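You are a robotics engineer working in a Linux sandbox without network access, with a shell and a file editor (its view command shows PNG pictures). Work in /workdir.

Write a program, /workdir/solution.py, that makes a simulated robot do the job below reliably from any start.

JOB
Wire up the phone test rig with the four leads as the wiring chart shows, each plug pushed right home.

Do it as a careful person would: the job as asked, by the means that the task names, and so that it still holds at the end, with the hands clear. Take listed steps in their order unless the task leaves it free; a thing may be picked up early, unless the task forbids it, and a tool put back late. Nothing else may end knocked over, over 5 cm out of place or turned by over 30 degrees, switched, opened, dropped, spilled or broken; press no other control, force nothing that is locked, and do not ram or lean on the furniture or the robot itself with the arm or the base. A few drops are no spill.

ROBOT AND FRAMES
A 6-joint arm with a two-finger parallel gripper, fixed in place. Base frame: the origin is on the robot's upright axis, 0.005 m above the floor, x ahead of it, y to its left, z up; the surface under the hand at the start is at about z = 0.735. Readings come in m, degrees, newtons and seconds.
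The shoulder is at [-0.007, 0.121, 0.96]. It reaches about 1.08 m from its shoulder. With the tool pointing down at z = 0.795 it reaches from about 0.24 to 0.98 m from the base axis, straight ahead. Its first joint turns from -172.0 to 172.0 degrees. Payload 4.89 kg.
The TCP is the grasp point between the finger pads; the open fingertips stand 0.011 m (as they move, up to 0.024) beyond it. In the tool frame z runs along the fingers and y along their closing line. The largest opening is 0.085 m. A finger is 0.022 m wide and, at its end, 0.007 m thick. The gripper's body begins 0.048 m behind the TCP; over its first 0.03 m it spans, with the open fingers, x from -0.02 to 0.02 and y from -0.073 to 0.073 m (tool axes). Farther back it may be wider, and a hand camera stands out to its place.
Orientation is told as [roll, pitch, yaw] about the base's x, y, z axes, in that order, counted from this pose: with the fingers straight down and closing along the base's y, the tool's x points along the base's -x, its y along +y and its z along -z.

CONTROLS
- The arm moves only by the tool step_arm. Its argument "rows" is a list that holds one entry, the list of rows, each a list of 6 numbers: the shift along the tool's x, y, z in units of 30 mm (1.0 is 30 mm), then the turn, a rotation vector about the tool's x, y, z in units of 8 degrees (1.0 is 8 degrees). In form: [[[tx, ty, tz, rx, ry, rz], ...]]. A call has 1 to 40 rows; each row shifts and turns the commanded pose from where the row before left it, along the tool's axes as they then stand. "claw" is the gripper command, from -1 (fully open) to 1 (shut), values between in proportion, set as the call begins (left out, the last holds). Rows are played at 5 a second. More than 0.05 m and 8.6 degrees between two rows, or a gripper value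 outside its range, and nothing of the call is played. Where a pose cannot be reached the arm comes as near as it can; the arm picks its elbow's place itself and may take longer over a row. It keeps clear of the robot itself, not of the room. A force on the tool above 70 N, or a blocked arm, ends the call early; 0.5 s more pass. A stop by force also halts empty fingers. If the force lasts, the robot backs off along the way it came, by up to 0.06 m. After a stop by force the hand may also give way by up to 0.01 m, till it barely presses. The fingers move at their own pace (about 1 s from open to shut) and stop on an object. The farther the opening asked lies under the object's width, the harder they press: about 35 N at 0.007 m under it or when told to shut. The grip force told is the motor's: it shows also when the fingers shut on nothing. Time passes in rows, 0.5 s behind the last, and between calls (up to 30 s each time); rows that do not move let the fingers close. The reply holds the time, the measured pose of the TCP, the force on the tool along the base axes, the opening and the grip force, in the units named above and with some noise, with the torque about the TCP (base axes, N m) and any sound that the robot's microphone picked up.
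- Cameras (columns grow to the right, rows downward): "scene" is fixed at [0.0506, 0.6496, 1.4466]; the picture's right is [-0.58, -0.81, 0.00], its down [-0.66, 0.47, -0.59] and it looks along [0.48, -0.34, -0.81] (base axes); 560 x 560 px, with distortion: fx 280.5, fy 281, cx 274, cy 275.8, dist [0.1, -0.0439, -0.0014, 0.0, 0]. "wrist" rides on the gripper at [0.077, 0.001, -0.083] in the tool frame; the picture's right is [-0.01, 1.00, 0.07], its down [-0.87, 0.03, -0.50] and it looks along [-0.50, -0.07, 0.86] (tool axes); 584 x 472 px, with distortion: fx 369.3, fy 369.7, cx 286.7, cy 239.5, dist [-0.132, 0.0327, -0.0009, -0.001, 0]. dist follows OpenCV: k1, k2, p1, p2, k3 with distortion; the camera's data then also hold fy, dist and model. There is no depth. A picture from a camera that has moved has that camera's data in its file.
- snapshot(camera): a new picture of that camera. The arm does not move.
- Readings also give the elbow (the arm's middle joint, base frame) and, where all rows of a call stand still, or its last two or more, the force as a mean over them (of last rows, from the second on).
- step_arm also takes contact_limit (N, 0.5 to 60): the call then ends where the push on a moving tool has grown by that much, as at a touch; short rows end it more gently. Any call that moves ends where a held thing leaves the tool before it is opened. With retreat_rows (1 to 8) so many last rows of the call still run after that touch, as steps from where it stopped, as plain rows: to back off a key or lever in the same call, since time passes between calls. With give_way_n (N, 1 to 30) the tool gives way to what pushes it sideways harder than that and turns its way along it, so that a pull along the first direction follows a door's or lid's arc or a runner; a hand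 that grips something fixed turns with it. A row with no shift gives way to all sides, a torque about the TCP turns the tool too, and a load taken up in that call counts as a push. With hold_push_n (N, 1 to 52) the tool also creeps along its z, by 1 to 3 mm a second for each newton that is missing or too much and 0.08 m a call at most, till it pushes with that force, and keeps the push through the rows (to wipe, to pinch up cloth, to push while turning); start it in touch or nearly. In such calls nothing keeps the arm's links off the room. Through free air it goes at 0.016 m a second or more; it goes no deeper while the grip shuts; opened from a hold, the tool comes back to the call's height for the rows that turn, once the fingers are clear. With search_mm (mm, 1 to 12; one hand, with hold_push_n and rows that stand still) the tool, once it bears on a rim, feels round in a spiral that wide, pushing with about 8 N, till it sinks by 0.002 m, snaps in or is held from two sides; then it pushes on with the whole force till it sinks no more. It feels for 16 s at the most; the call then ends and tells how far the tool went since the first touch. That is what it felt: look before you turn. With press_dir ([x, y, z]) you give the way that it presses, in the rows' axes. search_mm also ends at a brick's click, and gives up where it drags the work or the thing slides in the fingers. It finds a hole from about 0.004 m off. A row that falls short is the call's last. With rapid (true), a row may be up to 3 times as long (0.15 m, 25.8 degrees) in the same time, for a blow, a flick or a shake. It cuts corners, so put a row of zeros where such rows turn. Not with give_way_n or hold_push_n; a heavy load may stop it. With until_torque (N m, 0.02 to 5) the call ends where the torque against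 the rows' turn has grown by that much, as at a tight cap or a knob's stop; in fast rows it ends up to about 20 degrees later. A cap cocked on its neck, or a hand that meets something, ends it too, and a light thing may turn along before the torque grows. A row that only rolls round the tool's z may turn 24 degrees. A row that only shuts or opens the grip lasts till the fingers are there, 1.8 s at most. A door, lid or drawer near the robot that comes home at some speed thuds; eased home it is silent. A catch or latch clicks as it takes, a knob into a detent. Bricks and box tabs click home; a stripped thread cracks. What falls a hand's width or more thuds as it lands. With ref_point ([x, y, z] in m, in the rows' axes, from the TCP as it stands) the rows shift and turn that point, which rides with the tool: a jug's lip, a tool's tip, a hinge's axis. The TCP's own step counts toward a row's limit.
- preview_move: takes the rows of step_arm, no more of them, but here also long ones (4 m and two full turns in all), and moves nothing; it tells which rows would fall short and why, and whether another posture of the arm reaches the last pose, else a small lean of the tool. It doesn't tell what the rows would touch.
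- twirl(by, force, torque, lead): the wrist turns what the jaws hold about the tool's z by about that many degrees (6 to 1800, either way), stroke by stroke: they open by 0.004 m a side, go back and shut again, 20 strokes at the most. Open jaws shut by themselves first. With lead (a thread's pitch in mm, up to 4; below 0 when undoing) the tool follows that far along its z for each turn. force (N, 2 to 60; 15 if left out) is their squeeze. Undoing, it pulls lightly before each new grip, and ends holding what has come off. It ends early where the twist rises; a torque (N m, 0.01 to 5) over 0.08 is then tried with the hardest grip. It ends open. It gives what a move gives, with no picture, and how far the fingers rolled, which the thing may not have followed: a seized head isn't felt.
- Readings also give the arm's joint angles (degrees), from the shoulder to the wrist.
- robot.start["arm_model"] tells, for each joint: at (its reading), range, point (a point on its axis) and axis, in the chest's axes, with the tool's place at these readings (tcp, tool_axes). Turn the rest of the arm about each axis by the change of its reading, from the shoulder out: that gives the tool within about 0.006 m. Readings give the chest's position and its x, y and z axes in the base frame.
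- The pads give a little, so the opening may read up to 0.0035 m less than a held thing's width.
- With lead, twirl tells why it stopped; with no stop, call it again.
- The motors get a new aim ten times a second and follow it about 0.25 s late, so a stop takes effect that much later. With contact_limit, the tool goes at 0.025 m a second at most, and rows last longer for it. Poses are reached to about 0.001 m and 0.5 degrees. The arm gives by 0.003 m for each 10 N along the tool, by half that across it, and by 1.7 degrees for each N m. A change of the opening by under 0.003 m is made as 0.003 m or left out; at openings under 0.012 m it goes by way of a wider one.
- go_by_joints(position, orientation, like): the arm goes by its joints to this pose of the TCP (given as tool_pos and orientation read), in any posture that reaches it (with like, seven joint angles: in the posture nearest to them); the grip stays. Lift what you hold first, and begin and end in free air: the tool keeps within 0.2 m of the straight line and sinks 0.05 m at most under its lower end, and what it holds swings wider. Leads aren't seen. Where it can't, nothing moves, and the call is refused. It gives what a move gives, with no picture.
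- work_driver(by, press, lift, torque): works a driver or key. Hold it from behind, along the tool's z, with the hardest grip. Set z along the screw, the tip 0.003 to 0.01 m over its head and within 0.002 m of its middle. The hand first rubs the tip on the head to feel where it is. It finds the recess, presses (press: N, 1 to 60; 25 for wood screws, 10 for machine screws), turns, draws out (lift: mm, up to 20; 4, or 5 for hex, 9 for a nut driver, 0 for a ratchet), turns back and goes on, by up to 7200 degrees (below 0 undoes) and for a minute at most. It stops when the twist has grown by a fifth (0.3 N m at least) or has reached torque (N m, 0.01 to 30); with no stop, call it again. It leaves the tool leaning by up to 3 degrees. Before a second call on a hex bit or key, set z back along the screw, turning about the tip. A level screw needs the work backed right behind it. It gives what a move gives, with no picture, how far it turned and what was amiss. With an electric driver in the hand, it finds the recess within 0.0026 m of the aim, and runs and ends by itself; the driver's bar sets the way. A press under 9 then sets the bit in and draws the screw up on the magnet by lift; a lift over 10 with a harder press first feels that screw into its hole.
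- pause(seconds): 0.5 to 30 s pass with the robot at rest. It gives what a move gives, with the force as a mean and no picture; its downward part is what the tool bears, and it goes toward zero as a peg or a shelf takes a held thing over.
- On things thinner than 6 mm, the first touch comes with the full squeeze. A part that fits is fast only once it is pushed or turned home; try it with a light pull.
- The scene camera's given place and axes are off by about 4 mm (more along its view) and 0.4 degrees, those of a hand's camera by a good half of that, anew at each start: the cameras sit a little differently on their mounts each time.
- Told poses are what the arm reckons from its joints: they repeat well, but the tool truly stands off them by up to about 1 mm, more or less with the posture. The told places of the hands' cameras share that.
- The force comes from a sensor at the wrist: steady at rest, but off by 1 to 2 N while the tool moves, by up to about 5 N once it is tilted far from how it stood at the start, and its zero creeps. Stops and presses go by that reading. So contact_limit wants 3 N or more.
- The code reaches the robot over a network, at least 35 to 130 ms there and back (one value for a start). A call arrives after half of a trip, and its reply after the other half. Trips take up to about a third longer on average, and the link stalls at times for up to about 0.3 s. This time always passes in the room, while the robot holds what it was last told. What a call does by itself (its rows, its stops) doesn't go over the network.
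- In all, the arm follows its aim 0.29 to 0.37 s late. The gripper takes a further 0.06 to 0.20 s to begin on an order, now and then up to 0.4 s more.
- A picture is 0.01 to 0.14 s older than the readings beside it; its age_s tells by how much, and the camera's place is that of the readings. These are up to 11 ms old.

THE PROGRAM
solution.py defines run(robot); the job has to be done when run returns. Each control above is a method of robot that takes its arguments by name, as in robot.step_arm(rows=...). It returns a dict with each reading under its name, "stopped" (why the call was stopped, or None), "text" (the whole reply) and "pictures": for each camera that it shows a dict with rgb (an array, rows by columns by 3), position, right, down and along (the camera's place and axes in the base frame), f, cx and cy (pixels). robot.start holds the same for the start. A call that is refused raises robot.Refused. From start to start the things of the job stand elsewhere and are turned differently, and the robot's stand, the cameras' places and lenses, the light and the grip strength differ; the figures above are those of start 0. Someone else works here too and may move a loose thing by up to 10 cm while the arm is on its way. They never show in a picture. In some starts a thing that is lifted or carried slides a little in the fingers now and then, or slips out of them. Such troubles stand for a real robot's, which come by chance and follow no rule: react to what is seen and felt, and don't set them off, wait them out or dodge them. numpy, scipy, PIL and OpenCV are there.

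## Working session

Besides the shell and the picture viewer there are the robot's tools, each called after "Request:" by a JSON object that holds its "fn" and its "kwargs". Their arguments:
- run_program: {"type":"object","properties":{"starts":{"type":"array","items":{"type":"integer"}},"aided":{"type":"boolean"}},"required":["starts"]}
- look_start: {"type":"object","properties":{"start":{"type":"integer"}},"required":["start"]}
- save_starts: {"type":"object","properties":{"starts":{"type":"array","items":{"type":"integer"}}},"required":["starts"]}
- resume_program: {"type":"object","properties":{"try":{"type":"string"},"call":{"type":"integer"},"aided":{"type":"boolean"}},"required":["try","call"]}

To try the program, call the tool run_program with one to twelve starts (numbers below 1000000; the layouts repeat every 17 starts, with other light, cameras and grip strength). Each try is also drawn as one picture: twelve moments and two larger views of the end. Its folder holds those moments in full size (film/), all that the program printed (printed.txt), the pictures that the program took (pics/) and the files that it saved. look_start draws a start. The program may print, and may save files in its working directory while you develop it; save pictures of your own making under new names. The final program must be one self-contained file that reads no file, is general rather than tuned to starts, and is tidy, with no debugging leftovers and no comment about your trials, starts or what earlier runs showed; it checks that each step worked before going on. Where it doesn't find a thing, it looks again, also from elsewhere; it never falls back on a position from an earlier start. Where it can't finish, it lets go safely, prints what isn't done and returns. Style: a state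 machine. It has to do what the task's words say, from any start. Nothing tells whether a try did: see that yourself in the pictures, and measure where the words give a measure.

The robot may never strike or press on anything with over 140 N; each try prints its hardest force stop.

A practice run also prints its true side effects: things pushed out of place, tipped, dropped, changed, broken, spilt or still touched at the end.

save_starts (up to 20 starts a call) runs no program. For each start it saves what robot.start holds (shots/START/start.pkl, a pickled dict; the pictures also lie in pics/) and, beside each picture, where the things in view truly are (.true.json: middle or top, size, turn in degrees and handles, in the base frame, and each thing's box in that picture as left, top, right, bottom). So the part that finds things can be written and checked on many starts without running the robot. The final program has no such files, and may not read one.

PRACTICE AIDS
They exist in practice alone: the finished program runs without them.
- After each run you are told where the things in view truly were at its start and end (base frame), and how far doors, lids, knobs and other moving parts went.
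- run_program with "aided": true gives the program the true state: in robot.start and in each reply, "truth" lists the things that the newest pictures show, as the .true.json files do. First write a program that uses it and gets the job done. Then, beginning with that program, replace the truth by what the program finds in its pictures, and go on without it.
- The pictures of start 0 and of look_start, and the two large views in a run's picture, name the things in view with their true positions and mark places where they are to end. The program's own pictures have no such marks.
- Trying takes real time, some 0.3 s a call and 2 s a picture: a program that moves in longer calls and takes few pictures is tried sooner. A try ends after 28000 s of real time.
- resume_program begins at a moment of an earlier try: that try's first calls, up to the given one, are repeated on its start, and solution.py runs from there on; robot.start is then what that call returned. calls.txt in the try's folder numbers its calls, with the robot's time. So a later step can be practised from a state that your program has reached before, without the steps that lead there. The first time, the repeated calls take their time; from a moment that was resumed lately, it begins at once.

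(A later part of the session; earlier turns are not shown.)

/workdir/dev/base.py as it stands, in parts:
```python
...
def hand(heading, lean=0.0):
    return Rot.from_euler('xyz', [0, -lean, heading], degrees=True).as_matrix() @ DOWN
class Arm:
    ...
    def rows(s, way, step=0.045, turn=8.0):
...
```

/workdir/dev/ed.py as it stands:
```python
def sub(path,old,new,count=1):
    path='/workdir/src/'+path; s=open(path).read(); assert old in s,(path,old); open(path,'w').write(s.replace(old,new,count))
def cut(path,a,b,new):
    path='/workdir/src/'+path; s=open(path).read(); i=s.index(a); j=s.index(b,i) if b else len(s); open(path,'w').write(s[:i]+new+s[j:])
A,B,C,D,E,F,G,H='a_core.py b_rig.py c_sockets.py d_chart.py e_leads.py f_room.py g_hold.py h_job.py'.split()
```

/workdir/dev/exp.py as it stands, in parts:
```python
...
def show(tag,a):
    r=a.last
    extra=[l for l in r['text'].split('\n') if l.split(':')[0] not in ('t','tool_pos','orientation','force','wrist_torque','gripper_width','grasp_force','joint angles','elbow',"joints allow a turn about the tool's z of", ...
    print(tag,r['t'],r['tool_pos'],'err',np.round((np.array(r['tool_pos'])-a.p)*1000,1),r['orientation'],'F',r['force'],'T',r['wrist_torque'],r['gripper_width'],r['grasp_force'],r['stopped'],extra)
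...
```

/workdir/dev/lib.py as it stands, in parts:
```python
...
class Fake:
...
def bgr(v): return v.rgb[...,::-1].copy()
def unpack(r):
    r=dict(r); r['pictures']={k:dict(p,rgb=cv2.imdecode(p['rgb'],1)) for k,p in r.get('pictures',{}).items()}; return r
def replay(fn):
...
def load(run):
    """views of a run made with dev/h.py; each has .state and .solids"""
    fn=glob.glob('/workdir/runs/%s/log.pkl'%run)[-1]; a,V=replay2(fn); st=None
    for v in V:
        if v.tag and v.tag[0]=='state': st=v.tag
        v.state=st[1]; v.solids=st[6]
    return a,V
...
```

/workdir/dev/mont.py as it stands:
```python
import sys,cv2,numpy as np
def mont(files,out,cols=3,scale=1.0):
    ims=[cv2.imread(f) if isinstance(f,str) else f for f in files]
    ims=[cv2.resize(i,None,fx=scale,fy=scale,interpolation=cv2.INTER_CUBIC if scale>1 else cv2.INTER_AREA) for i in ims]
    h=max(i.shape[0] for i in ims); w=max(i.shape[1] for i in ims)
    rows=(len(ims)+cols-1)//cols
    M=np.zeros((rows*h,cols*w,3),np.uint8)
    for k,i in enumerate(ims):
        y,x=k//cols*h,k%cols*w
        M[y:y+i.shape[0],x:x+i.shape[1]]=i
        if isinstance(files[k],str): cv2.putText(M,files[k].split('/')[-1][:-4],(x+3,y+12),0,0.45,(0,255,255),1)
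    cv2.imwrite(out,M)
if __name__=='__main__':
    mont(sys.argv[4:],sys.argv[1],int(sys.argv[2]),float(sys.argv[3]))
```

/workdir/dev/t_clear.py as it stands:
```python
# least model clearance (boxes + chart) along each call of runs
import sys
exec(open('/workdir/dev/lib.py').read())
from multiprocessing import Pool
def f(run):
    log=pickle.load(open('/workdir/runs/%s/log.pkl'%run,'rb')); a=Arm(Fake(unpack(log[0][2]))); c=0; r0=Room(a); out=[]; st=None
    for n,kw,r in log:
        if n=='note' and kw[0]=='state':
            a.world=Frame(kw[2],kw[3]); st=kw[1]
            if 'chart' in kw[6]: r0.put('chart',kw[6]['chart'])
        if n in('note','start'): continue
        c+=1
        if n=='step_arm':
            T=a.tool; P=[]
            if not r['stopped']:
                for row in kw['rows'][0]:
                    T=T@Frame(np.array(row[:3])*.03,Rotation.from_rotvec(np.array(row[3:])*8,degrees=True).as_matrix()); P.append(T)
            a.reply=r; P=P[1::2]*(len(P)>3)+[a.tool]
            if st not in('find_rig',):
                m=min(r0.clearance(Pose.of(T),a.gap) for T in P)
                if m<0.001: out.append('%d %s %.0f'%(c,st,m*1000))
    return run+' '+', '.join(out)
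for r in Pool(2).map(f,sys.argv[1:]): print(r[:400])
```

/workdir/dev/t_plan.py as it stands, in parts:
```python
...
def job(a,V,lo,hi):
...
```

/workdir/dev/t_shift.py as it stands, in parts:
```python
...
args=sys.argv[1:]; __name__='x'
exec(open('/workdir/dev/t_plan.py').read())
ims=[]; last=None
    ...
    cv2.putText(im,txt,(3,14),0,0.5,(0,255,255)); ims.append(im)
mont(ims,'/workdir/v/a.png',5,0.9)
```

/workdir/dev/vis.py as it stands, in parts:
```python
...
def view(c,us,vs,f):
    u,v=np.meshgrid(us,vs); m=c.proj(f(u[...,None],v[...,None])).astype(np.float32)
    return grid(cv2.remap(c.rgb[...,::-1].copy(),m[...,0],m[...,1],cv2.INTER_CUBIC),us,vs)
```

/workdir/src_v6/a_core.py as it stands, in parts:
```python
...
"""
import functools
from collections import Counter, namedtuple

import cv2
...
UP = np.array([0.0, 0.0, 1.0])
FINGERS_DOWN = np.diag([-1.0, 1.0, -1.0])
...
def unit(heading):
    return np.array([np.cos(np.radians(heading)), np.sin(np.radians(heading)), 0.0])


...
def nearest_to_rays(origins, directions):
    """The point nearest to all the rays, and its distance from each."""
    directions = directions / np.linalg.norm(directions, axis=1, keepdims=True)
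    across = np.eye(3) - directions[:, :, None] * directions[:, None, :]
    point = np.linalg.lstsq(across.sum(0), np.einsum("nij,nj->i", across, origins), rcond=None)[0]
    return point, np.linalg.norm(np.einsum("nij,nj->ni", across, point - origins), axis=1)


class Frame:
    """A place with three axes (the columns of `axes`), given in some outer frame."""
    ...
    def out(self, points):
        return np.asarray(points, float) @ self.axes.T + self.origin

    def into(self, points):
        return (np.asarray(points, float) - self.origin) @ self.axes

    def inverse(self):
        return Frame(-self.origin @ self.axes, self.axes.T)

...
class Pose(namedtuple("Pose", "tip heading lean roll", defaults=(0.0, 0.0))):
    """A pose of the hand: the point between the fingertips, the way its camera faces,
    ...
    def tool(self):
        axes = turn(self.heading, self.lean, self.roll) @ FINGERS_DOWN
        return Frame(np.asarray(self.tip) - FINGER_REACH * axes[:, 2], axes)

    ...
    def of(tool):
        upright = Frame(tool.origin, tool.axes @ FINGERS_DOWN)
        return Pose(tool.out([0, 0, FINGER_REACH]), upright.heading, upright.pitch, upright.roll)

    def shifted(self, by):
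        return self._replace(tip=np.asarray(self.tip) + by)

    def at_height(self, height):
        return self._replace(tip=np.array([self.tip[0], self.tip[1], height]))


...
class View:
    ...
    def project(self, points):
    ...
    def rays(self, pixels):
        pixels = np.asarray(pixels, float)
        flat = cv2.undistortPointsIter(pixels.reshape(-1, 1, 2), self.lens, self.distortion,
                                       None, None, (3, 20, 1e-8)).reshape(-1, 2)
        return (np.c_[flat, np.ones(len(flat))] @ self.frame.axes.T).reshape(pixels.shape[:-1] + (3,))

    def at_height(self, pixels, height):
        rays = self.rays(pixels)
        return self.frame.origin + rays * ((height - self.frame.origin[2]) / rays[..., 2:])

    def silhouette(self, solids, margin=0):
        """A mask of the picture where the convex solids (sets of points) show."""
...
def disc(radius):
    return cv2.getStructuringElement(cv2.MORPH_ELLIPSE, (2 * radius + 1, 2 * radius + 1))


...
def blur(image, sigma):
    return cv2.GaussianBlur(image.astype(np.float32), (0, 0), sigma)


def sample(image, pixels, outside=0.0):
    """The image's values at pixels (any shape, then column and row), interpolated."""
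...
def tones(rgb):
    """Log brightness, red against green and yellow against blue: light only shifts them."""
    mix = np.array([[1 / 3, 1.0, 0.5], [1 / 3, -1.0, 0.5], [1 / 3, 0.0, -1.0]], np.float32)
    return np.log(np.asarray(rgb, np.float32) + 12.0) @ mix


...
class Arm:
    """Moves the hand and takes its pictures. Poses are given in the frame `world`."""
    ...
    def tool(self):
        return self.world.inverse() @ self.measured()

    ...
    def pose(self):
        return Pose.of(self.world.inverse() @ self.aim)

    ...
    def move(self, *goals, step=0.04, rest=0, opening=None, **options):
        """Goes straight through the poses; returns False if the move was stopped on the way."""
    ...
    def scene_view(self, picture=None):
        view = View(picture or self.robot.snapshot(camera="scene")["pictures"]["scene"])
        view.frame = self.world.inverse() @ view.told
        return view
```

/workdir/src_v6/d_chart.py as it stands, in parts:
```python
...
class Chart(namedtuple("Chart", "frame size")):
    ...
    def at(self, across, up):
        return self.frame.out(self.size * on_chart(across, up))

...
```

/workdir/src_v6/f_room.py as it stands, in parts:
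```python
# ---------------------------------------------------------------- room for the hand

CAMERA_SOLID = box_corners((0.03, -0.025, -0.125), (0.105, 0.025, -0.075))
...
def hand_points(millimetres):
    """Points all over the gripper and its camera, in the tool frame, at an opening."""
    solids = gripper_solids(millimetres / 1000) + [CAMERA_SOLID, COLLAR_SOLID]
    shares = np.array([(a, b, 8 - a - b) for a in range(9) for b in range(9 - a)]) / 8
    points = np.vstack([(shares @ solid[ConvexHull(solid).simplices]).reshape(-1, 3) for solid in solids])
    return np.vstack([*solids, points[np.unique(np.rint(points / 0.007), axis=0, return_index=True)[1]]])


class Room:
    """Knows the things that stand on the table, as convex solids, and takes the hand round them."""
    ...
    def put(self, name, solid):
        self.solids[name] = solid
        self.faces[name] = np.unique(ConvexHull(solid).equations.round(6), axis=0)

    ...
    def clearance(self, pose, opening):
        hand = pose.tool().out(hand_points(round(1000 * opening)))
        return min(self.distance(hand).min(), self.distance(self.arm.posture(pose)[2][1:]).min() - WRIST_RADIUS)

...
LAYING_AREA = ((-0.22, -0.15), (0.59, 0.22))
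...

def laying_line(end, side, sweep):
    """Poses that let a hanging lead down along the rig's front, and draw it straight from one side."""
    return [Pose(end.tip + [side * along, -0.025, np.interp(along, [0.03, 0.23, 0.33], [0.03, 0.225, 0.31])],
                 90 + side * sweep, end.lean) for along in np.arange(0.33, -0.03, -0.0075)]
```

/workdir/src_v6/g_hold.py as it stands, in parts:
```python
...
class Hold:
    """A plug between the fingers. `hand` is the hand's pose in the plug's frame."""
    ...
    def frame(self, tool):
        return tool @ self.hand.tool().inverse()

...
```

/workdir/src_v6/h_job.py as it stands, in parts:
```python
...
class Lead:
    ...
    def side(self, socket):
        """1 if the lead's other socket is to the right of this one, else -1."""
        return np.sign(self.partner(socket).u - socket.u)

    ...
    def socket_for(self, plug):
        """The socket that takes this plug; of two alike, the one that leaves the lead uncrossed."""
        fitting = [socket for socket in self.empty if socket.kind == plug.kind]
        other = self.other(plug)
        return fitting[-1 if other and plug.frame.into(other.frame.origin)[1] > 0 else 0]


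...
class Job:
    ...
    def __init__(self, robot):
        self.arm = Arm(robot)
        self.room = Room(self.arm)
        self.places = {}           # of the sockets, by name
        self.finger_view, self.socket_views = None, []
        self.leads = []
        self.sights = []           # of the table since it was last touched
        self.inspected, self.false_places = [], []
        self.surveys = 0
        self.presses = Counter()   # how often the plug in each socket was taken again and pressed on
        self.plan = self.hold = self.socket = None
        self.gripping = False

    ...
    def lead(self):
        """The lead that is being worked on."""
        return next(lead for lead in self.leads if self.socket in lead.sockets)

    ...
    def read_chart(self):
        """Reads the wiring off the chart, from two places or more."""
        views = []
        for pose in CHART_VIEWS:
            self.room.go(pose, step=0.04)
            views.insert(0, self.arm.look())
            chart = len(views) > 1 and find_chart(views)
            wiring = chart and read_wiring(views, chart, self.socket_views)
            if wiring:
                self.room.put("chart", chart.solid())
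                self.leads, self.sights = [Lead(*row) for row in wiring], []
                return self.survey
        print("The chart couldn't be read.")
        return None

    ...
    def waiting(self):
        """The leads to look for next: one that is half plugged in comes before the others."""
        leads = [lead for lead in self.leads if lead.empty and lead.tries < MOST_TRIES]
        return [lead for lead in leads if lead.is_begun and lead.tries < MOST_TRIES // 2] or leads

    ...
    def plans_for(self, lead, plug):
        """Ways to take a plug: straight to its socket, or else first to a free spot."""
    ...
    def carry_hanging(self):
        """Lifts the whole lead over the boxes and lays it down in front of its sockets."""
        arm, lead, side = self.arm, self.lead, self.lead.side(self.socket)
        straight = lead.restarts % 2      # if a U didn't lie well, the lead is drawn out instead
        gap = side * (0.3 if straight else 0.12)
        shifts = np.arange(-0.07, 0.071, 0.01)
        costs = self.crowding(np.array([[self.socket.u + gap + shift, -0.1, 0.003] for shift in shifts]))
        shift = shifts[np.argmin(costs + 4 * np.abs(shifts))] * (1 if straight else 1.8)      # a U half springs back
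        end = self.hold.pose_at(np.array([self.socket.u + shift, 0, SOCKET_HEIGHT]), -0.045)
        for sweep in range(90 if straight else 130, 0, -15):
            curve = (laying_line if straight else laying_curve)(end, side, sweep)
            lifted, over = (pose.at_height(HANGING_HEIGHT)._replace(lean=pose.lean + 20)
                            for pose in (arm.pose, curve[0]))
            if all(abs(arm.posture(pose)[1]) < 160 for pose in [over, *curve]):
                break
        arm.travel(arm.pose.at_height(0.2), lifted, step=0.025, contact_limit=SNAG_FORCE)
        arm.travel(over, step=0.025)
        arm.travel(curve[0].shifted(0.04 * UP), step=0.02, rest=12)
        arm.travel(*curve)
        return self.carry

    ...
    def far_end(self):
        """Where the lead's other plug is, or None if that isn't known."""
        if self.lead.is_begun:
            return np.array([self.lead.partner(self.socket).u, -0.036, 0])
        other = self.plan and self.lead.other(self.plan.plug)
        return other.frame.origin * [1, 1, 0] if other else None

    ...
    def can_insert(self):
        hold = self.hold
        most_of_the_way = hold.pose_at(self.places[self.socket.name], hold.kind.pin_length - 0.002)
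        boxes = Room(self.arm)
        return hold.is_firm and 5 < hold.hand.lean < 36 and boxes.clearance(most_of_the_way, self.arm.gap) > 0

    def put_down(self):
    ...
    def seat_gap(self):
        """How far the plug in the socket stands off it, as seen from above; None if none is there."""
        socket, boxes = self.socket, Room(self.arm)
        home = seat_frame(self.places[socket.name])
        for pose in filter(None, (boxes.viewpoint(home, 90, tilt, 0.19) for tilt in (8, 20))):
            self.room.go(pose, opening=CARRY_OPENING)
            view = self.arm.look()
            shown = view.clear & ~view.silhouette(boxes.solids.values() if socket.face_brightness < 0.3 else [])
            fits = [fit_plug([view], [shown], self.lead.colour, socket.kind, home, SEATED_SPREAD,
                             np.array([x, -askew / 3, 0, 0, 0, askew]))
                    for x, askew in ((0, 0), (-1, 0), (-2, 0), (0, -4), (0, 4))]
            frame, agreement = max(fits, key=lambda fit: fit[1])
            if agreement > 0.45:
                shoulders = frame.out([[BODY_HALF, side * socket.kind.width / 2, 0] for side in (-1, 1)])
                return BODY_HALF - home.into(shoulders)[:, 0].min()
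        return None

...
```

```bash
cd /workdir && cat dev/t_calls.py; python3 dev/t_calls.py 027_start345 388 404; cat dev/t_plan.py; python3 dev/t_clear.py $(ls runs | grep ^027)
```

```text
# t_calls.py RUN lo hi : pose and force after each call
import sys
exec(open('/workdir/dev/lib.py').read())
log=pickle.load(open('/workdir/runs/%s/log.pkl'%sys.argv[1],'rb')); a=Arm(Fake(unpack(log[0][2]))); c=0
for n,kw,r in log:
    if n=='note' and kw[0]=='state': a.world=Frame(kw[2],kw[3])
    if n in('note','start'): continue
    c+=1
    if int(sys.argv[2])<=c<=int(sys.argv[3]) and n=='step_arm':
        a.reply=r; p=Pose.of(a.tool); print(c,len(kw['rows'][0]),(p.tip*1000).round(1),np.round(p[1:]),'F',a.force.round(1),'gap %.1f'%(a.gap*1000),(r['stopped'] or '')[:50],r.get('heard') or '')
389 15 [588.6 -42.  319. ] [90. -3.  0.] F [-0.4  0.3  0.2] gap 85.3  
391 14 [333.6  13.4 104.4] [120. -12.   0.] F [0.5 0.3 0.5] gap 30.4  
393 16 [349.3 -21.8  67.5] [90. 17.  0.] F [-0.6  0.4  0. ] gap 15.7  
394 9 [349.5 -15.9  37.1] [90. 17.  0.] F [-0.4  0.3  0.5] gap 15.7  
395 1 [349.1 -16.   36.9] [90. 17.  0.] F [-0.9  0.3  0.4] gap 9.9  
396 35 [348.9 -52.9  36.9] [90. 17.  0.] F [-0.   0.6  0.1] gap 9.6  pop
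397 19 [348.9 -53.3 490.3] [90. 37.  0.] F [-0.4  0.6 -0.2] gap 9.6  
398 13 [ 483.5 -228.   489.8] [180.  37.   0.] F [-0.4 -1.  -0.7] gap 9.9  
399 22 [ 593.6 -124.8  386.8] [-180.   17.   -0.] F [-0.2 -0.6 -0.2] gap 9.6  
400 40 [ 334.9 -100.2   80.7] [-180.   17.    0.] F [ 0.5 -0.7  0.2] gap 9.6  
401 9 [266.6 -99.9  66.1] [-180.   17.    0.] F [ 0.2 -0.3 -0.1] gap 9.6  
402 1 [267.  -99.9  66.1] [-180.   17.    0.] F [ 0.2 -0.4 -0.1] gap 9.6  
403 17 [ 349.5 -125.4   45.5] [90. 17.  0.] F [-0.3  0.5 -0.4] gap 9.9  
# offline: detection + plans on the first survey of runs
import sys,time
exec(open('/workdir/dev/lib.py').read())
def job(a,V,lo,hi):
    j=Job.__new__(Job); j.arm=a; j.room=Room(a); W=[v for v in V if lo<=v.call<=hi]
    for k,s in W[-1].solids.items(): j.room.put(k,s)
    j.sights=[j.room.sight(v) for v in W]
    j.leads=[Lead(*r) for r in (('black',('SUPPLY OUT','HUB IN')),('orange',('HUB FAST','METER IN')),('white',('METER OUT','PHONE CHARGE')),('green',('PHONE EAR','SPEAKER AUX')))]
    for l in j.leads: l.empty=[s for s in l.sockets if s.name not in j.room.solids]
    j.room.raised={l.colour for l in j.leads if len(l.empty)<2}; t=time.time()
    for l in j.waiting(): l.loose=find_plugs(j.sights,l.colour,[s.kind for s in l.empty],True)
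    t1=time.time()
    for l in j.waiting():
        for p in l.loose:
            print('%s %s (%.3f %.3f %.3f) h%.0f p%.0f s%.2f'%(p.colour,p.kind.name,*p.frame.origin,p.frame.heading,p.frame.pitch,p.score),
              ['%.1f g%.1f l%.0f %s'%(q.cost,(q.grasp or q.pinch.grasp).cost,(q.grasp or q.pinch.grasp).pose.lean,'H'*q.hanging+('P%.3f,%d'%q.pinch[1:] if q.pinch else '')) for q in j.plans_for(l,p)])
    print('times %.1f %.1f'%(t1-t,time.time()-t1)); return j
if __name__=='__main__':
    a,V=load(sys.argv[1])
    for r in sys.argv[2:]: print('--',r); job(a,V,*map(int,r.split('-')))
027_start340 
027_start341 
027_start342 
027_start343 
027_start344 
027_start345 391 unplug -1
027_start346 
027_start348 
027_start351 
027_start353 
027_start355 
027_start356 
```

```bash
cd /workdir && ls runs/027_start340 | head -20; ls shots | wc -l; ls shots/102 shots/102/pics; python3 - <<'E'
import json,glob,collections
C=collections.Counter()
for d in glob.glob('/workdir/shots/*'):
    N=set()
    for f in glob.glob(d+'/**/*.true.json',recursive=True):
        T=json.load(open(f)); T=T if isinstance(T,list) else T.get('things',T)
        N|={t['name'] for t in T}
    C.update(N)
print(C)
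print([t for t in T if 'plug' not in t['name']][-3:])
E
```

```text
calls.txt
film
film.png
log.pkl
out.txt
pics
printed.txt
solution.py
57
shots/102:
pics
start.pkl

shots/102/pics:
000_scene.json
000_scene.png
000_scene.true.json
000_wrist.json
000_wrist.png
000_wrist.true.json
Counter({'orange lead': 57, 'black lead': 57, 'white lead': 57, 'green lead': 56, 'orange wide plug': 55, 'orange slim plug': 53, 'green jack plug': 49, 'black barrel plug': 49, 'white wide plug': 48, 'white slim plug': 47, 'wiring chart': 2})
[{'name': 'orange lead', 'centre': [0.392, 0.572, 0.738], 'corners': [[0.36, 0.512, 0.737], [0.463, 0.604, 0.74], [0.447, 0.643, 0.741], [0.336, 0.536, 0.737]], 'top_z': 0.741, 'box': [240, 383, 297, 439]}, {'name': 'white lead', 'centre': [0.924, 0.1, 0.738], 'corners': [[0.915, 0.037, 0.737], [1.019, 0.151, 0.74], [0.919, 0.174, 0.741], [0.873, 0.108, 0.737]], 'top_z': 0.741, 'box': [80, 195, 139, 231]}, {'name': 'green lead', 'centre': [0.887, 0.202, 0.738], 'corners': [[0.981, 0.218, 0.74], [0.913, 0.292, 0.74], [0.829, 0.171, 0.737], [0.851, 0.142, 0.737]], 'top_z': 0.74, 'box': [86, 228, 146, 274]}]
```

```bash
cd /workdir && cat > dev/t_dis.py <<'E'
import sys
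exec(open('/workdir/dev/lib.py').read())
from multiprocessing import Pool
def f(run):
    log=pickle.load(open('/workdir/runs/%s/log.pkl'%run,'rb')); st=unpack(log[0][2]); a=Arm(Fake(st))
    for n,kw,r in log:
        if n=='note' and kw[0]=='rig': a.world=Frame(kw[1],kw[2])
    v=a.scene_view(st['pictures']['scene']); px=0.003
    g=np.stack(np.meshgrid(np.arange(-.4,.8,px),-np.arange(-.55,.25,px),[0.0]),-1)[:,:,0]
    im=sample(bgr(v),v.project(g)).astype(np.uint8); low=np.full(im.shape[:2],9.0)
    for n,kw,r in log:
        if n=='step_arm':
            T=a.tool; P=[]
            if not r['stopped']:
                for row in kw['rows'][0]:
                    T=T@Frame(np.array(row[:3])*.03,Rotation.from_rotvec(np.array(row[3:])*8,degrees=True).as_matrix()); P.append(T)
            a.reply=r
            for T in P[::2]+[a.tool]:
                q=T.out(hand_points(round(a.gap*1000))); q=q[q[:,2]<0.145]
                i=((.55-q[:,1])/px).astype(int).clip(0,len(low)-1); j=((q[:,0]+.4)/px).astype(int).clip(0,low.shape[1]-1); np.minimum.at(low,(i,j),q[:,2])
    m=cv2.morphologyEx((low<1).astype(np.uint8),cv2.MORPH_CLOSE,disc(4))
    cv2.drawContours(im,cv2.findContours(m,cv2.RETR_EXTERNAL,cv2.CHAIN_APPROX_SIMPLE)[0],-1,(255,0,255),1)
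    cv2.putText(im,run,(3,14),0,0.5,(0,0,255)); return im
mont(Pool(2).map(f,sys.argv[1:]),'/workdir/v/a.png',4,1)
E
python3 dev/t_dis.py $(ls runs | grep ^027)
```

```text
(no output)
```

View /workdir/v/a.png

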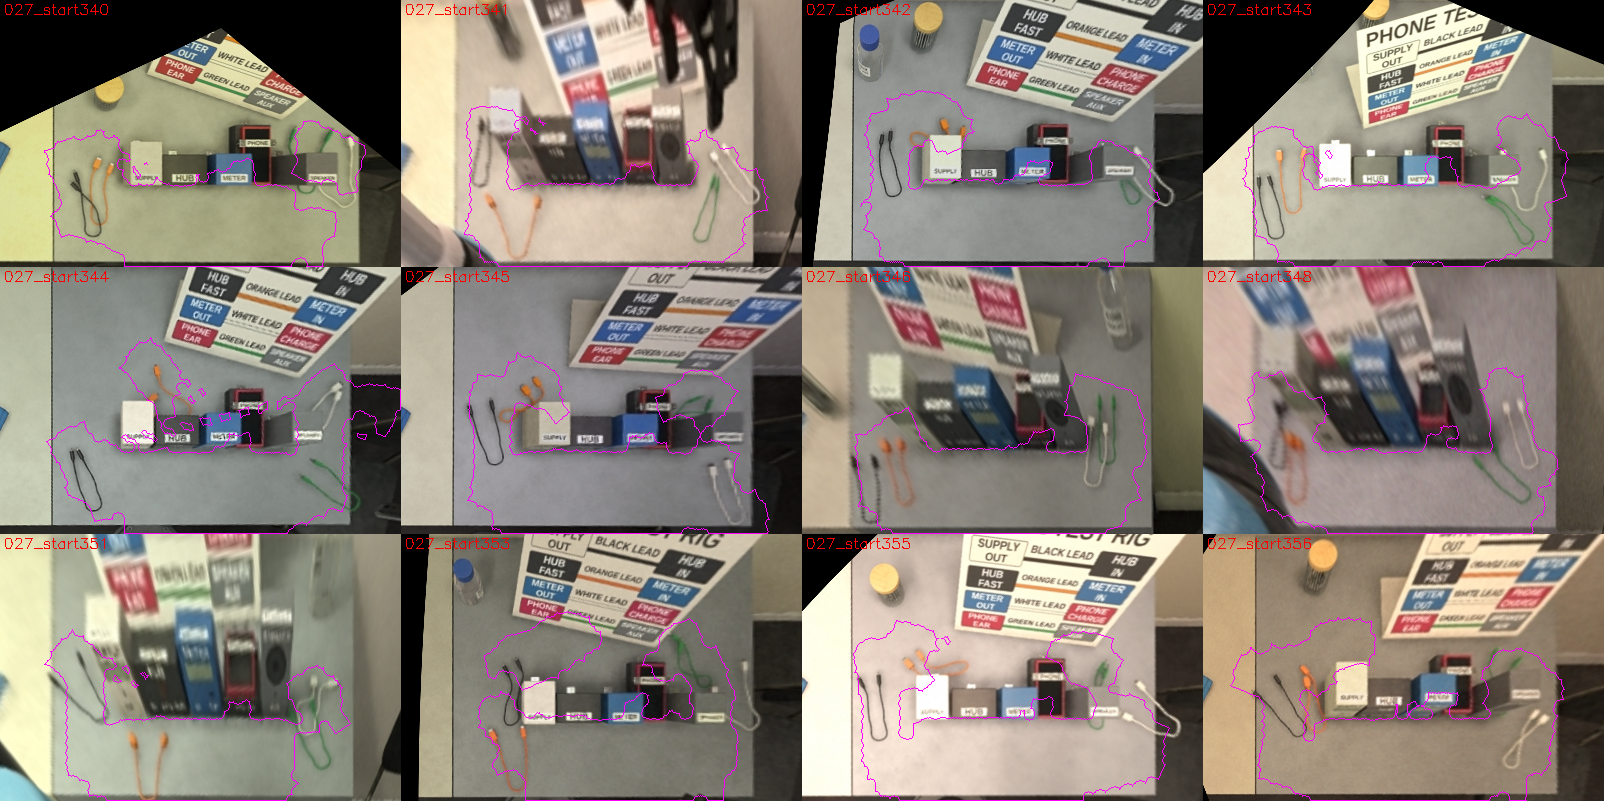

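```bash
cd /workdir && cat src/d_chart.py | head -60; cat > dev/t_by0.py <<'E'
import sys
exec(open('/workdir/dev/lib.py').read())
ims=[]
for run in sys.argv[1:]:
    a,V=load(run); W=[v for v in V if v.call<=43 and v.state in('read_chart','survey')]
    print(run,[(v.call,v.state) for v in W])
    W=W[:2]+W[4:6]
    ims+=[bgr(v) for v in W]+[0*bgr(W[0])]*(4-len(W))
mont(ims,'/workdir/v/a.png',4,0.55)
E
python3 dev/t_by0.py 027_start340 027_start351 027_start353
```

```text
# ---------------------------------------------------------------- the chart

CHART_WIDTH, CHART_DEPTH, CHART_HEIGHT = 0.42, 0.167, 0.262
CHART_ROWS = (0.65, 0.45, 0.25, 0.05)


def on_chart(across, up):
    """Points of the chart's face, given as shares of its width and height."""
    across, up = np.broadcast_arrays(across, up)
    return np.stack([(across - 0.5) * CHART_WIDTH, up * CHART_DEPTH, 0.003 + up * CHART_HEIGHT], -1)


def chart_looks():
    normal = np.array([0, -CHART_HEIGHT, CHART_DEPTH]) / np.hypot(CHART_HEIGHT, CHART_DEPTH)

    def field(colour, x0, x1, y0, y1, columns, rows):
        points = patch(colour, (x0, y0, 0), (x1, y1, 0), (columns, rows, 1), normal)
        points[:, :3] = on_chart(points[:, 0], points[:, 1])
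        return points

    fields = [field(PAPER, x, x + 0.04, 0, 1, 1, 12) for x in (0, 0.96)]
    chain = (PAPER, CHARCOAL, BLUE, CRIMSON, GREY)
    for y, left, right in zip(CHART_ROWS, chain, chain[1:]):
        fields += [field(PAPER, 0.04, 0.96, y - 0.035, y, 12, 1), field(PAPER, 0.33, 0.67, y, y + 0.03, 7, 1)]
        for x, colour in ((0.04, left), (0.675, right)):
            fields += [field(colour, x, x + 0.04, y, y + 0.165, 1, 4),
                       field(colour, x + 0.245, x + 0.285, y, y + 0.165, 1, 4),
                       field(np.add(colour, 30), x + 0.04, x + 0.245, y - 0.02, y + 0.185, 3, 3)]
    return np.vstack(fields)


class Chart(namedtuple("Chart", "frame size")):
    """The chart's frame, in the middle of its lower edge, and its size along that frame's axes."""

    def at(self, across, up):
        return self.frame.out(self.size * on_chart(across, up))

    def solid(self):
        face = on_chart([-0.02, 1.02, -0.02, 1.02], [-0.02, -0.02, 1.03, 1.03]) + [0, -0.006, 0.004]
        return self.frame.out(self.size * np.vstack([face, face * [1, 1.2, 0]]))


def find_chart(views):
    """The chart in the rig frame, or None."""
    blue_tile = on_chart(0.18, 0.33)
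    spots = blue_spots(views, blue_tile[2], 0.02)
    spots = spots[(np.abs(spots[:, 0] - RIG_MIDDLE[0]) < 0.7) & (np.abs(spots[:, 1] - 0.15) < 0.45)]
    if not len(spots):
        return None
    likeness = Likeness(chart_looks(), views)
    rough, _ = likeness.search(blue_tile, spots, range(-70, 71, 7))

    def scores(x):
        return np.maximum(likeness.scores([[x[0], x[1], 0]], x[2], x[3:]), 0)

    x = np.r_[rough.origin[:2], rough.heading, 1.0, 1.0, 1.0]
    for _ in range(2):
        simplex = np.vstack([x, x + np.diag([0.015, 0.015, 4.0, 0.05, 0.05, 0.05])])
        x = optimize.minimize(lambda x: np.var(x[3:]) - (scores(x) ** 4).sum(), x, method="Nelder-Mead",
                              options={"initial_simplex": simplex, "maxfev": 250}).x
027_start340 [(27, 'read_chart'), (29, 'read_chart'), (31, 'survey'), (33, 'survey'), (35, 'survey'), (37, 'survey'), (39, 'survey')]
027_start351 [(27, 'read_chart'), (29, 'read_chart'), (31, 'survey'), (33, 'survey'), (35, 'survey'), (37, 'survey'), (39, 'survey')]
027_start353 [(27, 'read_chart'), (29, 'read_chart'), (31, 'survey'), (33, 'survey'), (35, 'survey'), (37, 'survey'), (39, 'survey')]
```

View /workdir/v/a.png

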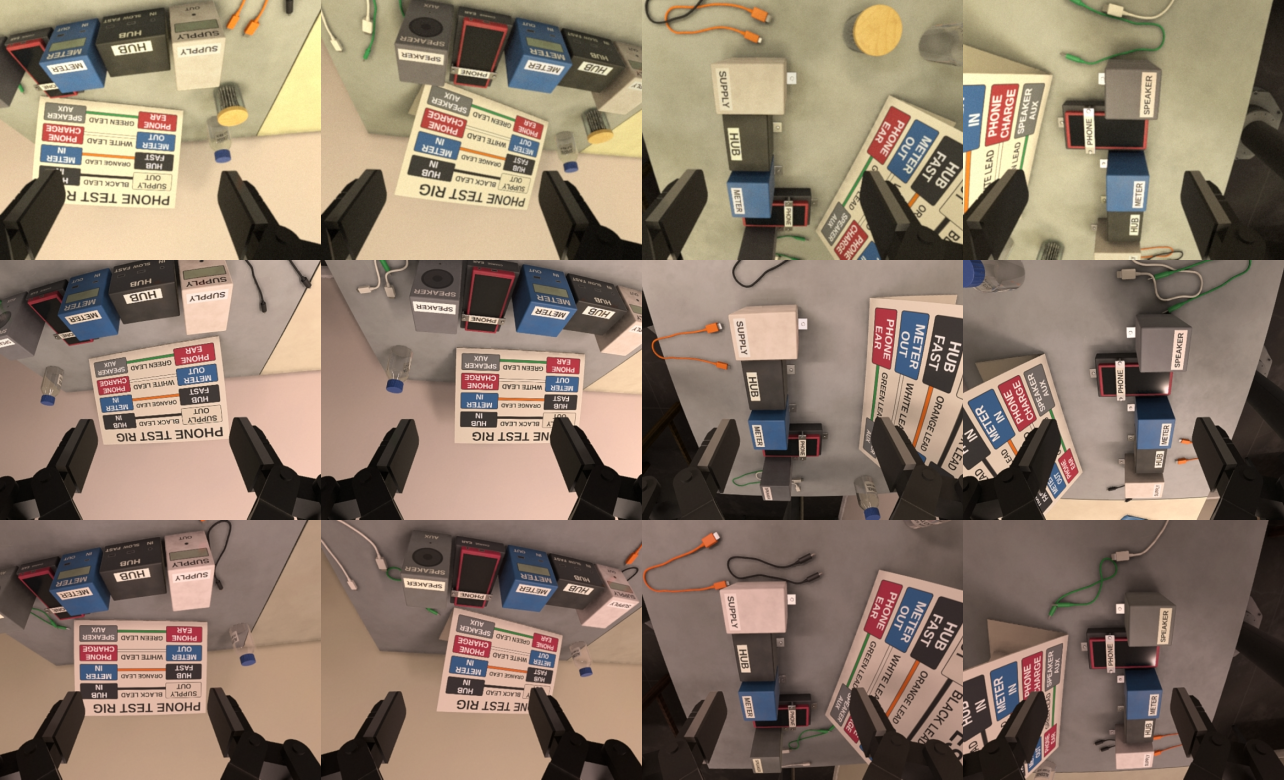

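```bash
cd /workdir && sed -n 60,120p src/d_chart.py && cat > dev/t_by.py <<'E'
import sys,itertools
exec(open('/workdir/dev/lib.py').read())
from multiprocessing import Pool
if 'find_bystanders' not in globals():
  def coloured_patches(view, solids):
    colours = tones(blur(view.rgb, 1.0))[..., 1:]
    contrast = np.linalg.norm(colours - tones(cv2.medianBlur(view.rgb, 121))[..., 1:], axis=-1)
    odd = (contrast > 0.3) & view.clear & ~view.silhouette(solids, 2)
    count, labels, stats, centres = cv2.connectedComponentsWithStats(
        cv2.morphologyEx(odd.astype(np.uint8), cv2.MORPH_OPEN, disc(3)))
    return [(view.rays(centres[index]), np.median(colours[labels == index], axis=0),
             np.sqrt(stats[index, cv2.CC_STAT_AREA]) / view.lens[0, 0]) for index in range(1, count)]
  def find_bystanders(views, solids):
    tops = []
    patches = [(view, *patch) for view in views for patch in coloured_patches(view, solids)]
    for pair in itertools.combinations(patches, 2):
        (first, second), rays, colours, sizes = zip(*pair)
        if first is second or np.linalg.norm(colours[0] - colours[1]) > 0.3:
            continue
        top, misses = nearest_to_rays(np.array([first.frame.origin, second.frame.origin]), np.array(rays))
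        widths = [size * view.frame.into(top)[2] for size, view in zip(sizes, (first, second))]
        if misses.max() < 0.005 and 0.05 < top[2] < 0.22 and 0.015 < min(widths) and max(widths) < 0.11:
            tops.append(np.r_[top,misses.max(),widths])
    return tops
def f(run):
    a,V=load(run); W=[v for v in V if v.state=='read_chart']; S=[v for v in V if v.state=='survey']
    if not S: return run,[],None
    T=find_bystanders(W,list(S[0].solids.values()))
    v=W[0]; im=bgr(v)
    for t in T: cv2.circle(im,tuple(map(int,v.project(t[:3]))),30,(255,0,255),3)
    cv2.putText(im,run[9:],(3,40),0,1.3,(0,255,255),3)
    return run,T,im[:330]
R=Pool(2).map(f,sys.argv[1:])
for r,T,im in R: print(r,*[(np.array(t)*1000).round().astype(int) for t in T])
mont([im for r,T,im in R if im is not None],'/workdir/v/a.png',7,0.38)
E
python3 dev/t_by.py $(ls runs | grep -E '^(023|024|027)')
```

```text
                              options={"initial_simplex": simplex, "maxfev": 250}).x
    return Chart(Frame([x[0], x[1], 0], turn(x[2])), x[3:]) if scores(x).max() > 0.68 else None


def read_off(views, points):
    """The colours at the points, from the first view that shows them all, or None."""
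    for view in views:
        boxes = [box_corners(*box) for box in RIG_BOXES] if points[..., 1].min() > 0.01 else []
        pixels = view.project(points)
        if sample(view.clear & ~view.silhouette(boxes), pixels).min() > 0.99:
            return sample(view.rgb, pixels)
    return None


def line_colour(views, chart, row):
    """The colour of the lead that is drawn in a row of the chart, or None if it is hidden."""
    rgb = read_off(views, chart.at(np.linspace(0.42, 0.58, 9)[:, None], row + np.linspace(0.015, 0.08, 14)))
    if rgb is None:
        return None
    colours = tones(np.median(rgb, axis=0))
    light, red, yellow = (colours - colours[colours[:, 0].argmax()]).T
    if (red + yellow).max() > 0.5:
        return "orange"
    if red.min() < -0.25:
        return "green"
    return "black" if light.min() < -0.7 else "white"


def hub_port(chart_views, chart, socket_views):
    """The hub's wide socket whose label is the word that the chart gives, or None if that isn't clear."""
    tile = read_off(chart_views, chart.at(np.arange(0.06, 0.305, 0.002),
                                          CHART_ROWS[1] + np.arange(0.1, -0.01, -0.003)[:, None]))
    matches = {}
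    for name in ("HUB SLOW", "HUB FAST"):
        u, w = np.meshgrid(SOCKETS[name].u + np.linspace(-0.018, 0.018, 140), np.linspace(0.0255, 0.0135, 48))
        label = read_off(socket_views[::-1], np.stack([u, 0 * u, w], -1))
        if tile is None or label is None:
            return None
        words = [cv2.resize(label.mean(-1), (width, height), interpolation=cv2.INTER_AREA)
                 for width in range(70, 101, 2) for height in (23, 26)]
        matches[name] = max(cv2.matchTemplate(tile.mean(-1), word, cv2.TM_CCOEFF_NORMED).max() for word in words)
    worse, better = sorted(matches, key=matches.get)
    return better if matches[better] > matches[worse] + 0.1 else None


def read_wiring(chart_views, chart, socket_views):
    """The chart's rows as a lead's colour and its two sockets, or None."""
    colours = [line_colour(chart_views, chart, row) for row in CHART_ROWS]
    port = hub_port(chart_views, chart, socket_views)
    if port is None or None in colours or len(set(colours)) < len(colours):
        return None
    ends = [("SUPPLY OUT", "HUB IN"), (port, "METER IN"), ("METER OUT", "PHONE CHARGE"), ("PHONE EAR", "SPEAKER AUX")]
    return list(zip(colours, ends))


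023_start18 [-74 411  85   0  49  44]
023_start22
023_start24 [-307  389  130    0   29   30]
023_start25
023_start26 [398 224  86   0  48  53] [418 361 127   1  36  41]
023_start27
023_start28 [554 333 129   0  39  41]
023_start29 [558 422 127   1  41  41]
023_start30 [-189  379  127    0   41   39]
023_start31 [-151  439   85    0   48   43] [596 388 124   0  33  41]
023_start32 [-130  365   83    2   44   42]
023_start33 [-68 404  86   0  50  47]
024_start200 [-194  377  128    0   40   38]
024_start201 [-129  451   85    0   49   45] [592 374 128   0  39  40]
024_start202 [-123  366   83    0   48   43]
024_start203 [-70 404  76   4  34  40]
024_start204 [-92 264  65   5  27  29] [-75 391 133   2  39  29]
024_start205 [-70 409  87   0  46  39]
024_start206 [-156  345  129    0   41   39] [-47 419  87   0  49  47]
024_start207 [-101  333  130    0   41   38]
024_start208
024_start25
024_start29 [558 421 127   1  40  41]
024_start31 [-151  438   86    0   48   44] [594 385 126   0  35  41]
027_start340 [-90 249  85   0  50  45] [-77 401 129   1  38  36]
027_start341 [-69 413  72   2  26  25]
027_start342 [-194  340  129    0   40   38] [-41 424  86   1  48  44]
027_start343 [-101  334  129    0   40   39]
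027_start344
027_start345
027_start346 [565 336 125   1  41  42]
027_start348
027_start351 [554 334 128   0  38  40]
027_start353 [-190  380  129    0   40   38]
027_start355 [-117  349   79    0   19   19]
027_start356 [-68 404  83   0  48  44]
```

View /workdir/v/a.png

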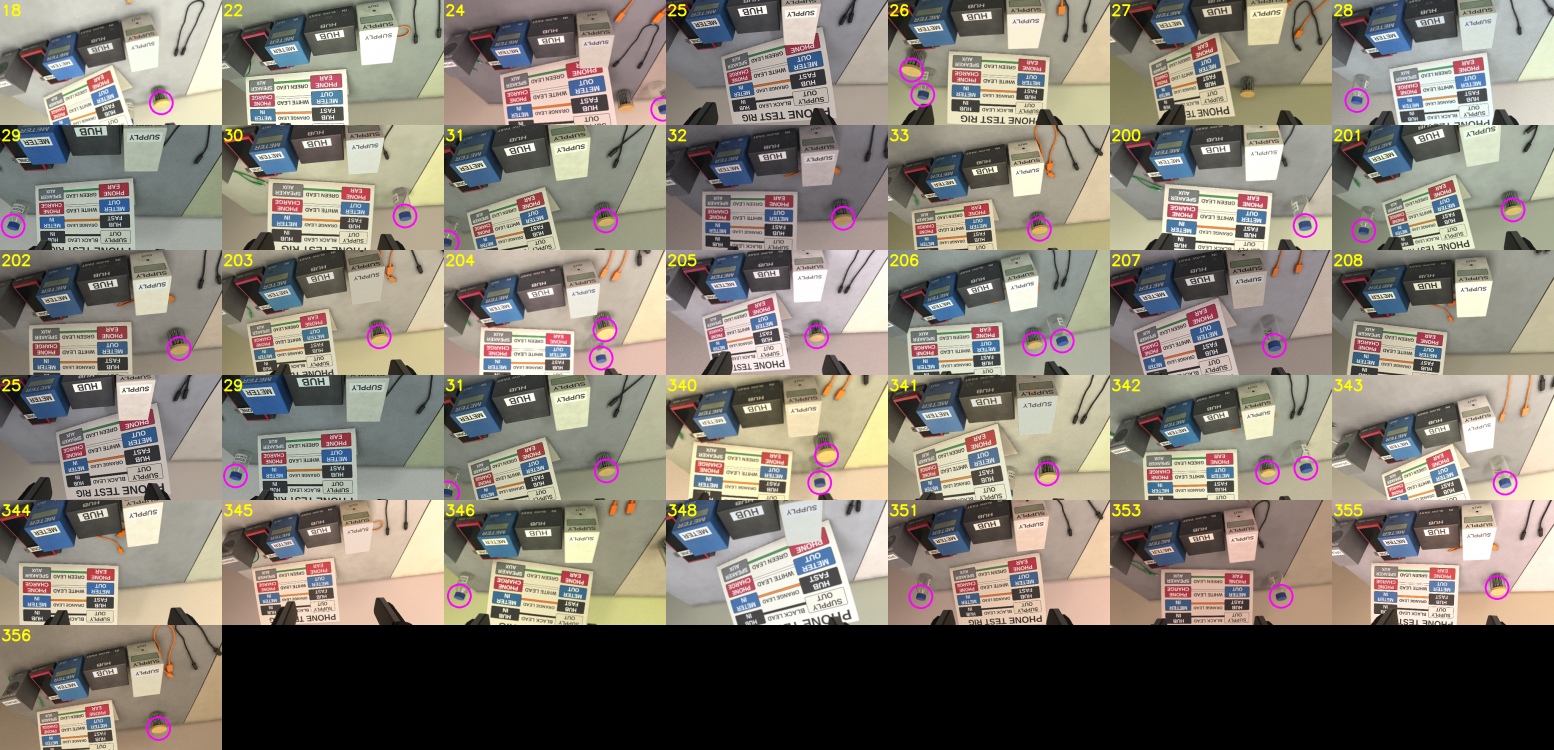

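```bash
cd /workdir && python3 - <<'E'
exec(open('dev/ed.py').read())
sub(A,"import functools\n","import functools\nimport itertools\n")
sub(F,"# ---------------------------------------------------------------- room for the hand\n",'''# ---------------------------------------------------------------- other things on the table

def coloured_patches(view, solids):
    """The ray to each patch of colour beside the known things, its hue, and its size as an angle."""
    hues = tones(blur(view.rgb, 1.0))[..., 1:]
    contrast = np.linalg.norm(hues - tones(cv2.medianBlur(view.rgb, 121))[..., 1:], axis=-1)
    odd = (contrast > 0.23) & view.clear & ~view.silhouette(solids, 2)
    count, labels, stats, centres = cv2.connectedComponentsWithStats(
        cv2.morphologyEx(odd.astype(np.uint8), cv2.MORPH_OPEN, disc(3)))
    return [(view.rays(centres[index]), np.median(hues[labels == index], axis=0),
             np.sqrt(stats[index, cv2.CC_STAT_AREA]) / view.lens[0, 0]) for index in range(1, count)]


def find_bystanders(views, solids):
    """Roomy cylinders round the jars and bottles whose tops two of the views show."""
    patches = [(view.frame, *patch) for view in views for patch in coloured_patches(view, solids)]
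    rim = np.array([0.05 * unit(angle) for angle in range(0, 360, 30)])
    cylinders = []
    for pair in itertools.combinations(patches, 2):
        cameras, rays, hues, sizes = zip(*pair)
        if cameras[0] is not cameras[1] and np.linalg.norm(hues[0] - hues[1]) < 0.3:
            top, misses = nearest_to_rays(np.array([camera.origin for camera in cameras]), np.array(rays))
            widths = [size * camera.into(top)[2] for size, camera in zip(sizes, cameras)]
            if misses.max() < 0.005 and 0.05 < top[2] < 0.22 and 0.015 < min(widths) and max(widths) < 0.11:
                cylinders.append(np.vstack([top * [1, 1, 0] + rim, top + 0.02 * UP + rim]))
    return cylinders


# ---------------------------------------------------------------- room for the hand
''')
sub(H,"""        self.room = Room(self.arm)
""","""        self.room = Room(self.arm)
        self.bare_room = Room(self.arm)      # the same without the plugs that are in
""")
sub(H,"""                self.room.put("chart", chart.solid())
""","""                bystanders = find_bystanders(views, [*self.room.solids.values(), chart.solid()])
                for name, solid in [("chart", chart.solid()), *enumerate(bystanders)]:
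                    self.room.put(name, solid)
                    self.bare_room.put(name, solid)
""")
sub(H,"""        boxes = Room(self.arm)
        return hold.is_firm and 5 < hold.hand.lean < 36 and boxes.clearance(most_of_the_way, self.arm.gap) > 0
""","""        return hold.is_firm and 5 < hold.hand.lean < 36 and self.bare_room.clearance(most_of_the_way, self.arm.gap) > 0
""")
sub(H,"socket, boxes = self.socket, Room(self.arm)","socket, boxes = self.socket, self.bare_room")
sub(H,"""        shift = shifts[np.argmin(costs + 4 * np.abs(shifts))] * (1 if straight else 1.8)      # a U half springs back
""","""        shift = shifts[np.argmin(costs + 4 * np.abs(shifts))]
""")
cut(F,"def laying_line",None,'''def laying_line(end, side, sweep):
    """Poses that let a hanging lead down along the rig's front, and draw it straight from one side."""
    (left, _), (right, _) = LAYING_AREA
    shifts = (left + 0.04 - end.tip[0], right - 0.04 - end.tip[0])
    return [Pose(end.tip + [np.clip(side * along, *shifts), -0.025, np.interp(along, [0.03, 0.23, 0.33], [0.03, 0.225, 0.31])],
                 90 + side * sweep, end.lean) for along in np.arange(0.33, -0.03, -0.0075)]


''')
cut(F,"def laying_line",None,'''def laying_line(end, side, sweep):
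    """Poses that let a hanging lead down along the rig's front, and draw it straight from one side."""
    (left, _), (right, _) = LAYING_AREA
    along = np.arange(0.33, -0.03, -0.0075)
    shifts = np.clip(end.tip[0] + side * along, left + 0.04, right - 0.04) - end.tip[0]
    rises = np.interp(along, [0.03, 0.23, 0.33], [0.03, 0.225, 0.31])
    return [Pose(end.tip + [shift, -0.025, rise], 90 + side * sweep, end.lean) for shift, rise in zip(shifts, rises)]


''')
E
sed -i 's/T=find_bystanders(W,list(S\[0\].solids.values()))/T=[c[12:].mean(0)-.02*UP for c in find_bystanders(W,[s for k,s in S[0].solids.items() if not isinstance(k,int)])]/' dev/t_by.py
python3 dev/t_by.py $(ls runs | grep -E '^(016|018|023|024|027)') | sed 's/_start/\//' | tr '\n' ';'
```

```text
multiprocessing.pool.RemoteTraceback: 
"""
Traceback (most recent call last):
  File "/workdir/dev/t_by.py", line 29, in f
    v=W[0]; im=bgr(v)
      ~^^^
IndexError: list index out of range
"""

The above exception was the direct cause of the following exception:

Traceback (most recent call last):
  File "/workdir/dev/t_by.py", line 33, in <module>
    R=Pool(2).map(f,sys.argv[1:])
IndexError: list index out of range
```

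```bash
cd /workdir && python3 dev/t_by.py $(ls runs | grep -E '^(023|024|027)') | sed 's/_start/\//' | tr '\n' ';'
```

```text
023/18 [-73 409  87];023/22;023/24 [-307  389  130];023/25;023/26 [398 224  86] [418 361 127];023/27;023/28 [554 332 129];023/29 [558 421 127];023/30 [-190  380  127];023/31 [-151  439   85] [596 389 123];023/32 [-126  362   86];023/33 [-68 403  87];024/200 [-194  377  129];024/201 [-129  450   85] [592 374 129];024/202 [-123  365   84];024/203 [-68 400  84];024/204 [-91 255  83] [-75 391 133];024/205 [-70 406  89];024/206 [-156  344  129] [-47 419  87];024/207 [-102  334  130];024/208;024/25;024/29 [558 422 127];024/31 [-151  439   86] [595 386 125];027/340 [-90 248  87] [-77 400 129];027/341 [-73 415  81];027/342 [-193  339  129] [-41 424  87];027/343 [-101  335  129];027/344;027/345;027/346 [565 336 125];027/348;027/351 [554 335 128];027/353 [-190  381  129];027/355 [-125  380   68] [-123  371   74] [-145  405   58];027/356 [-68 403  84];
```

```bash
cd /workdir && python3 - <<'E'
s=open('/workdir/dev/t_plan.py').read()
s=s.replace("j.room=Room(a); W","j.room=Room(a); j.bare_room=Room(a); j.presses=Counter(); j.false_places=[]; j.inspected=[]; W")
open('/workdir/dev/t_plan.py','w').write(s)
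E
cat > dev/t_fake.py <<'E'
# kinematic dry run: t_fake.py STATE RUN/START:CALL ...
import sys,io,contextlib
state=sys.argv[1]; args=sys.argv[2:]; __name__='x'
exec(open('/workdir/dev/t_plan.py').read())
class Kin:
    Refused=ValueError
    def __init__(s,a,j): s.a=a; s.j=j; s.T=a.aim; s.gap=0.011; s.out=[]
    def step_arm(s,rows,claw=None,contact_limit=None):
        a=s.a; stop=None; least=9
        if claw is not None: s.gap=max((1-claw)/2*.085,0.011)
        for row in rows[0]:
            assert np.linalg.norm(row[:3])*.03<=.05 and np.linalg.norm(row[3:])*8<=8.6,row
            s.T=s.T@Frame(np.array(row[:3])*.03,Rotation.from_rotvec(np.array(row[3:])*8,degrees=True).as_matrix())
            t=a.world.inverse()@s.T; p=Pose.of(t); least=min(least,s.j.room.clearance(p,s.gap))
            low=t.out(hand_points(round(s.gap*1000)))[:,2].min()
            taut=s.j.gripping and s.j.lead.is_begun and np.linalg.norm(p.at_height(0).tip-s.j.far_end())>0.33
            if low<0 or taut:
                assert contact_limit,'hit table'; stop='touch'; break
        s.out.append('(%.0f %.0f %.0f h%.0f l%.0f r%.0f c%.0f%s)'%(*(p.tip*1000),*p[1:],least*1000,' STOP'*bool(stop)))
        return dict(a.reply,tool_pos=s.T.origin,orientation=Rotation.from_matrix(s.T.axes@FINGERS_DOWN).as_euler('xyz',degrees=True),stopped=stop,gripper_width=s.gap)
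last=None
for x in args:
    run,c=x.split(':'); c=int(c); run='0'+run.replace('/','_start')
    if run!=last: a,V=load(run); last=run
    W=[v for v in V if v.call<=c]; k=len(W)
    while W[k-1].state in('survey','inspect'): k-=1
    with contextlib.redirect_stdout(io.StringIO()): j=job(a,V,W[k].call,c)
    P=[q for l in j.waiting() for p in l.loose for q in j.plans_for(l,p)]; q=min(P,key=lambda q:q.cost); g=q.grasp or q.pinch.grasp
    j.plan=q; j.socket=q.lead.socket_for(q.plug); a.aim=a.world@g.pose.shifted(.001*UP).tool(); a.robot=R=Kin(a,j); j.gripping=True; a.move(rest=1); j.hold=Hold(a,q.plug); q.lead.restarts=1
    t=time.time(); r=getattr(j,state)(); print(x,q.plug.colour,q.lead.is_begun,'%.1fs'%(time.time()-t),r.__name__,*R.out)
E
python3 dev/t_fake.py tip_over 27/340:96 27/340:146 27/340:256 27/341:92 27/341:151 27/344:43 27/344:100 27/346:355
```

```text
Traceback (most recent call last):
  File "/workdir/dev/t_fake.py", line 30, in <module>
    t=time.time(); r=getattr(j,state)(); print(x,q.plug.colour,q.lead.is_begun,'%.1fs'%(time.time()-t),r.__name__,*R.out)
                     ~~~~~~~~~~~~~~~~^^
  File "/workdir/src/h_job.py", line 444, in tip_over
    arm.feel_down(0.04)
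    ~~~~~~~~~~~~~^^^^^^
  File "/workdir/src/a_core.py", line 376, in feel_down
    self.move(self.pose.shifted(-0.001 * UP), rest=1)
    ~~~~~~~~~^^^^^^^^^^^^^^^^^^^^^^^^^^^^^^^^^^^^^^^^
  File "/workdir/src/a_core.py", line 352, in move
    self.reply = self.robot.step_arm(rows=[rows], **options)
                 ~~~~~~~~~~~~~~~~~~~^^^^^^^^^^^^^^^^^^^^^^^^
  File "/workdir/dev/t_fake.py", line 18, in step_arm
    assert contact_limit,'hit table'; stop='touch'; break
           ^^^^^^^^^^^^^
AssertionError: hit table
```

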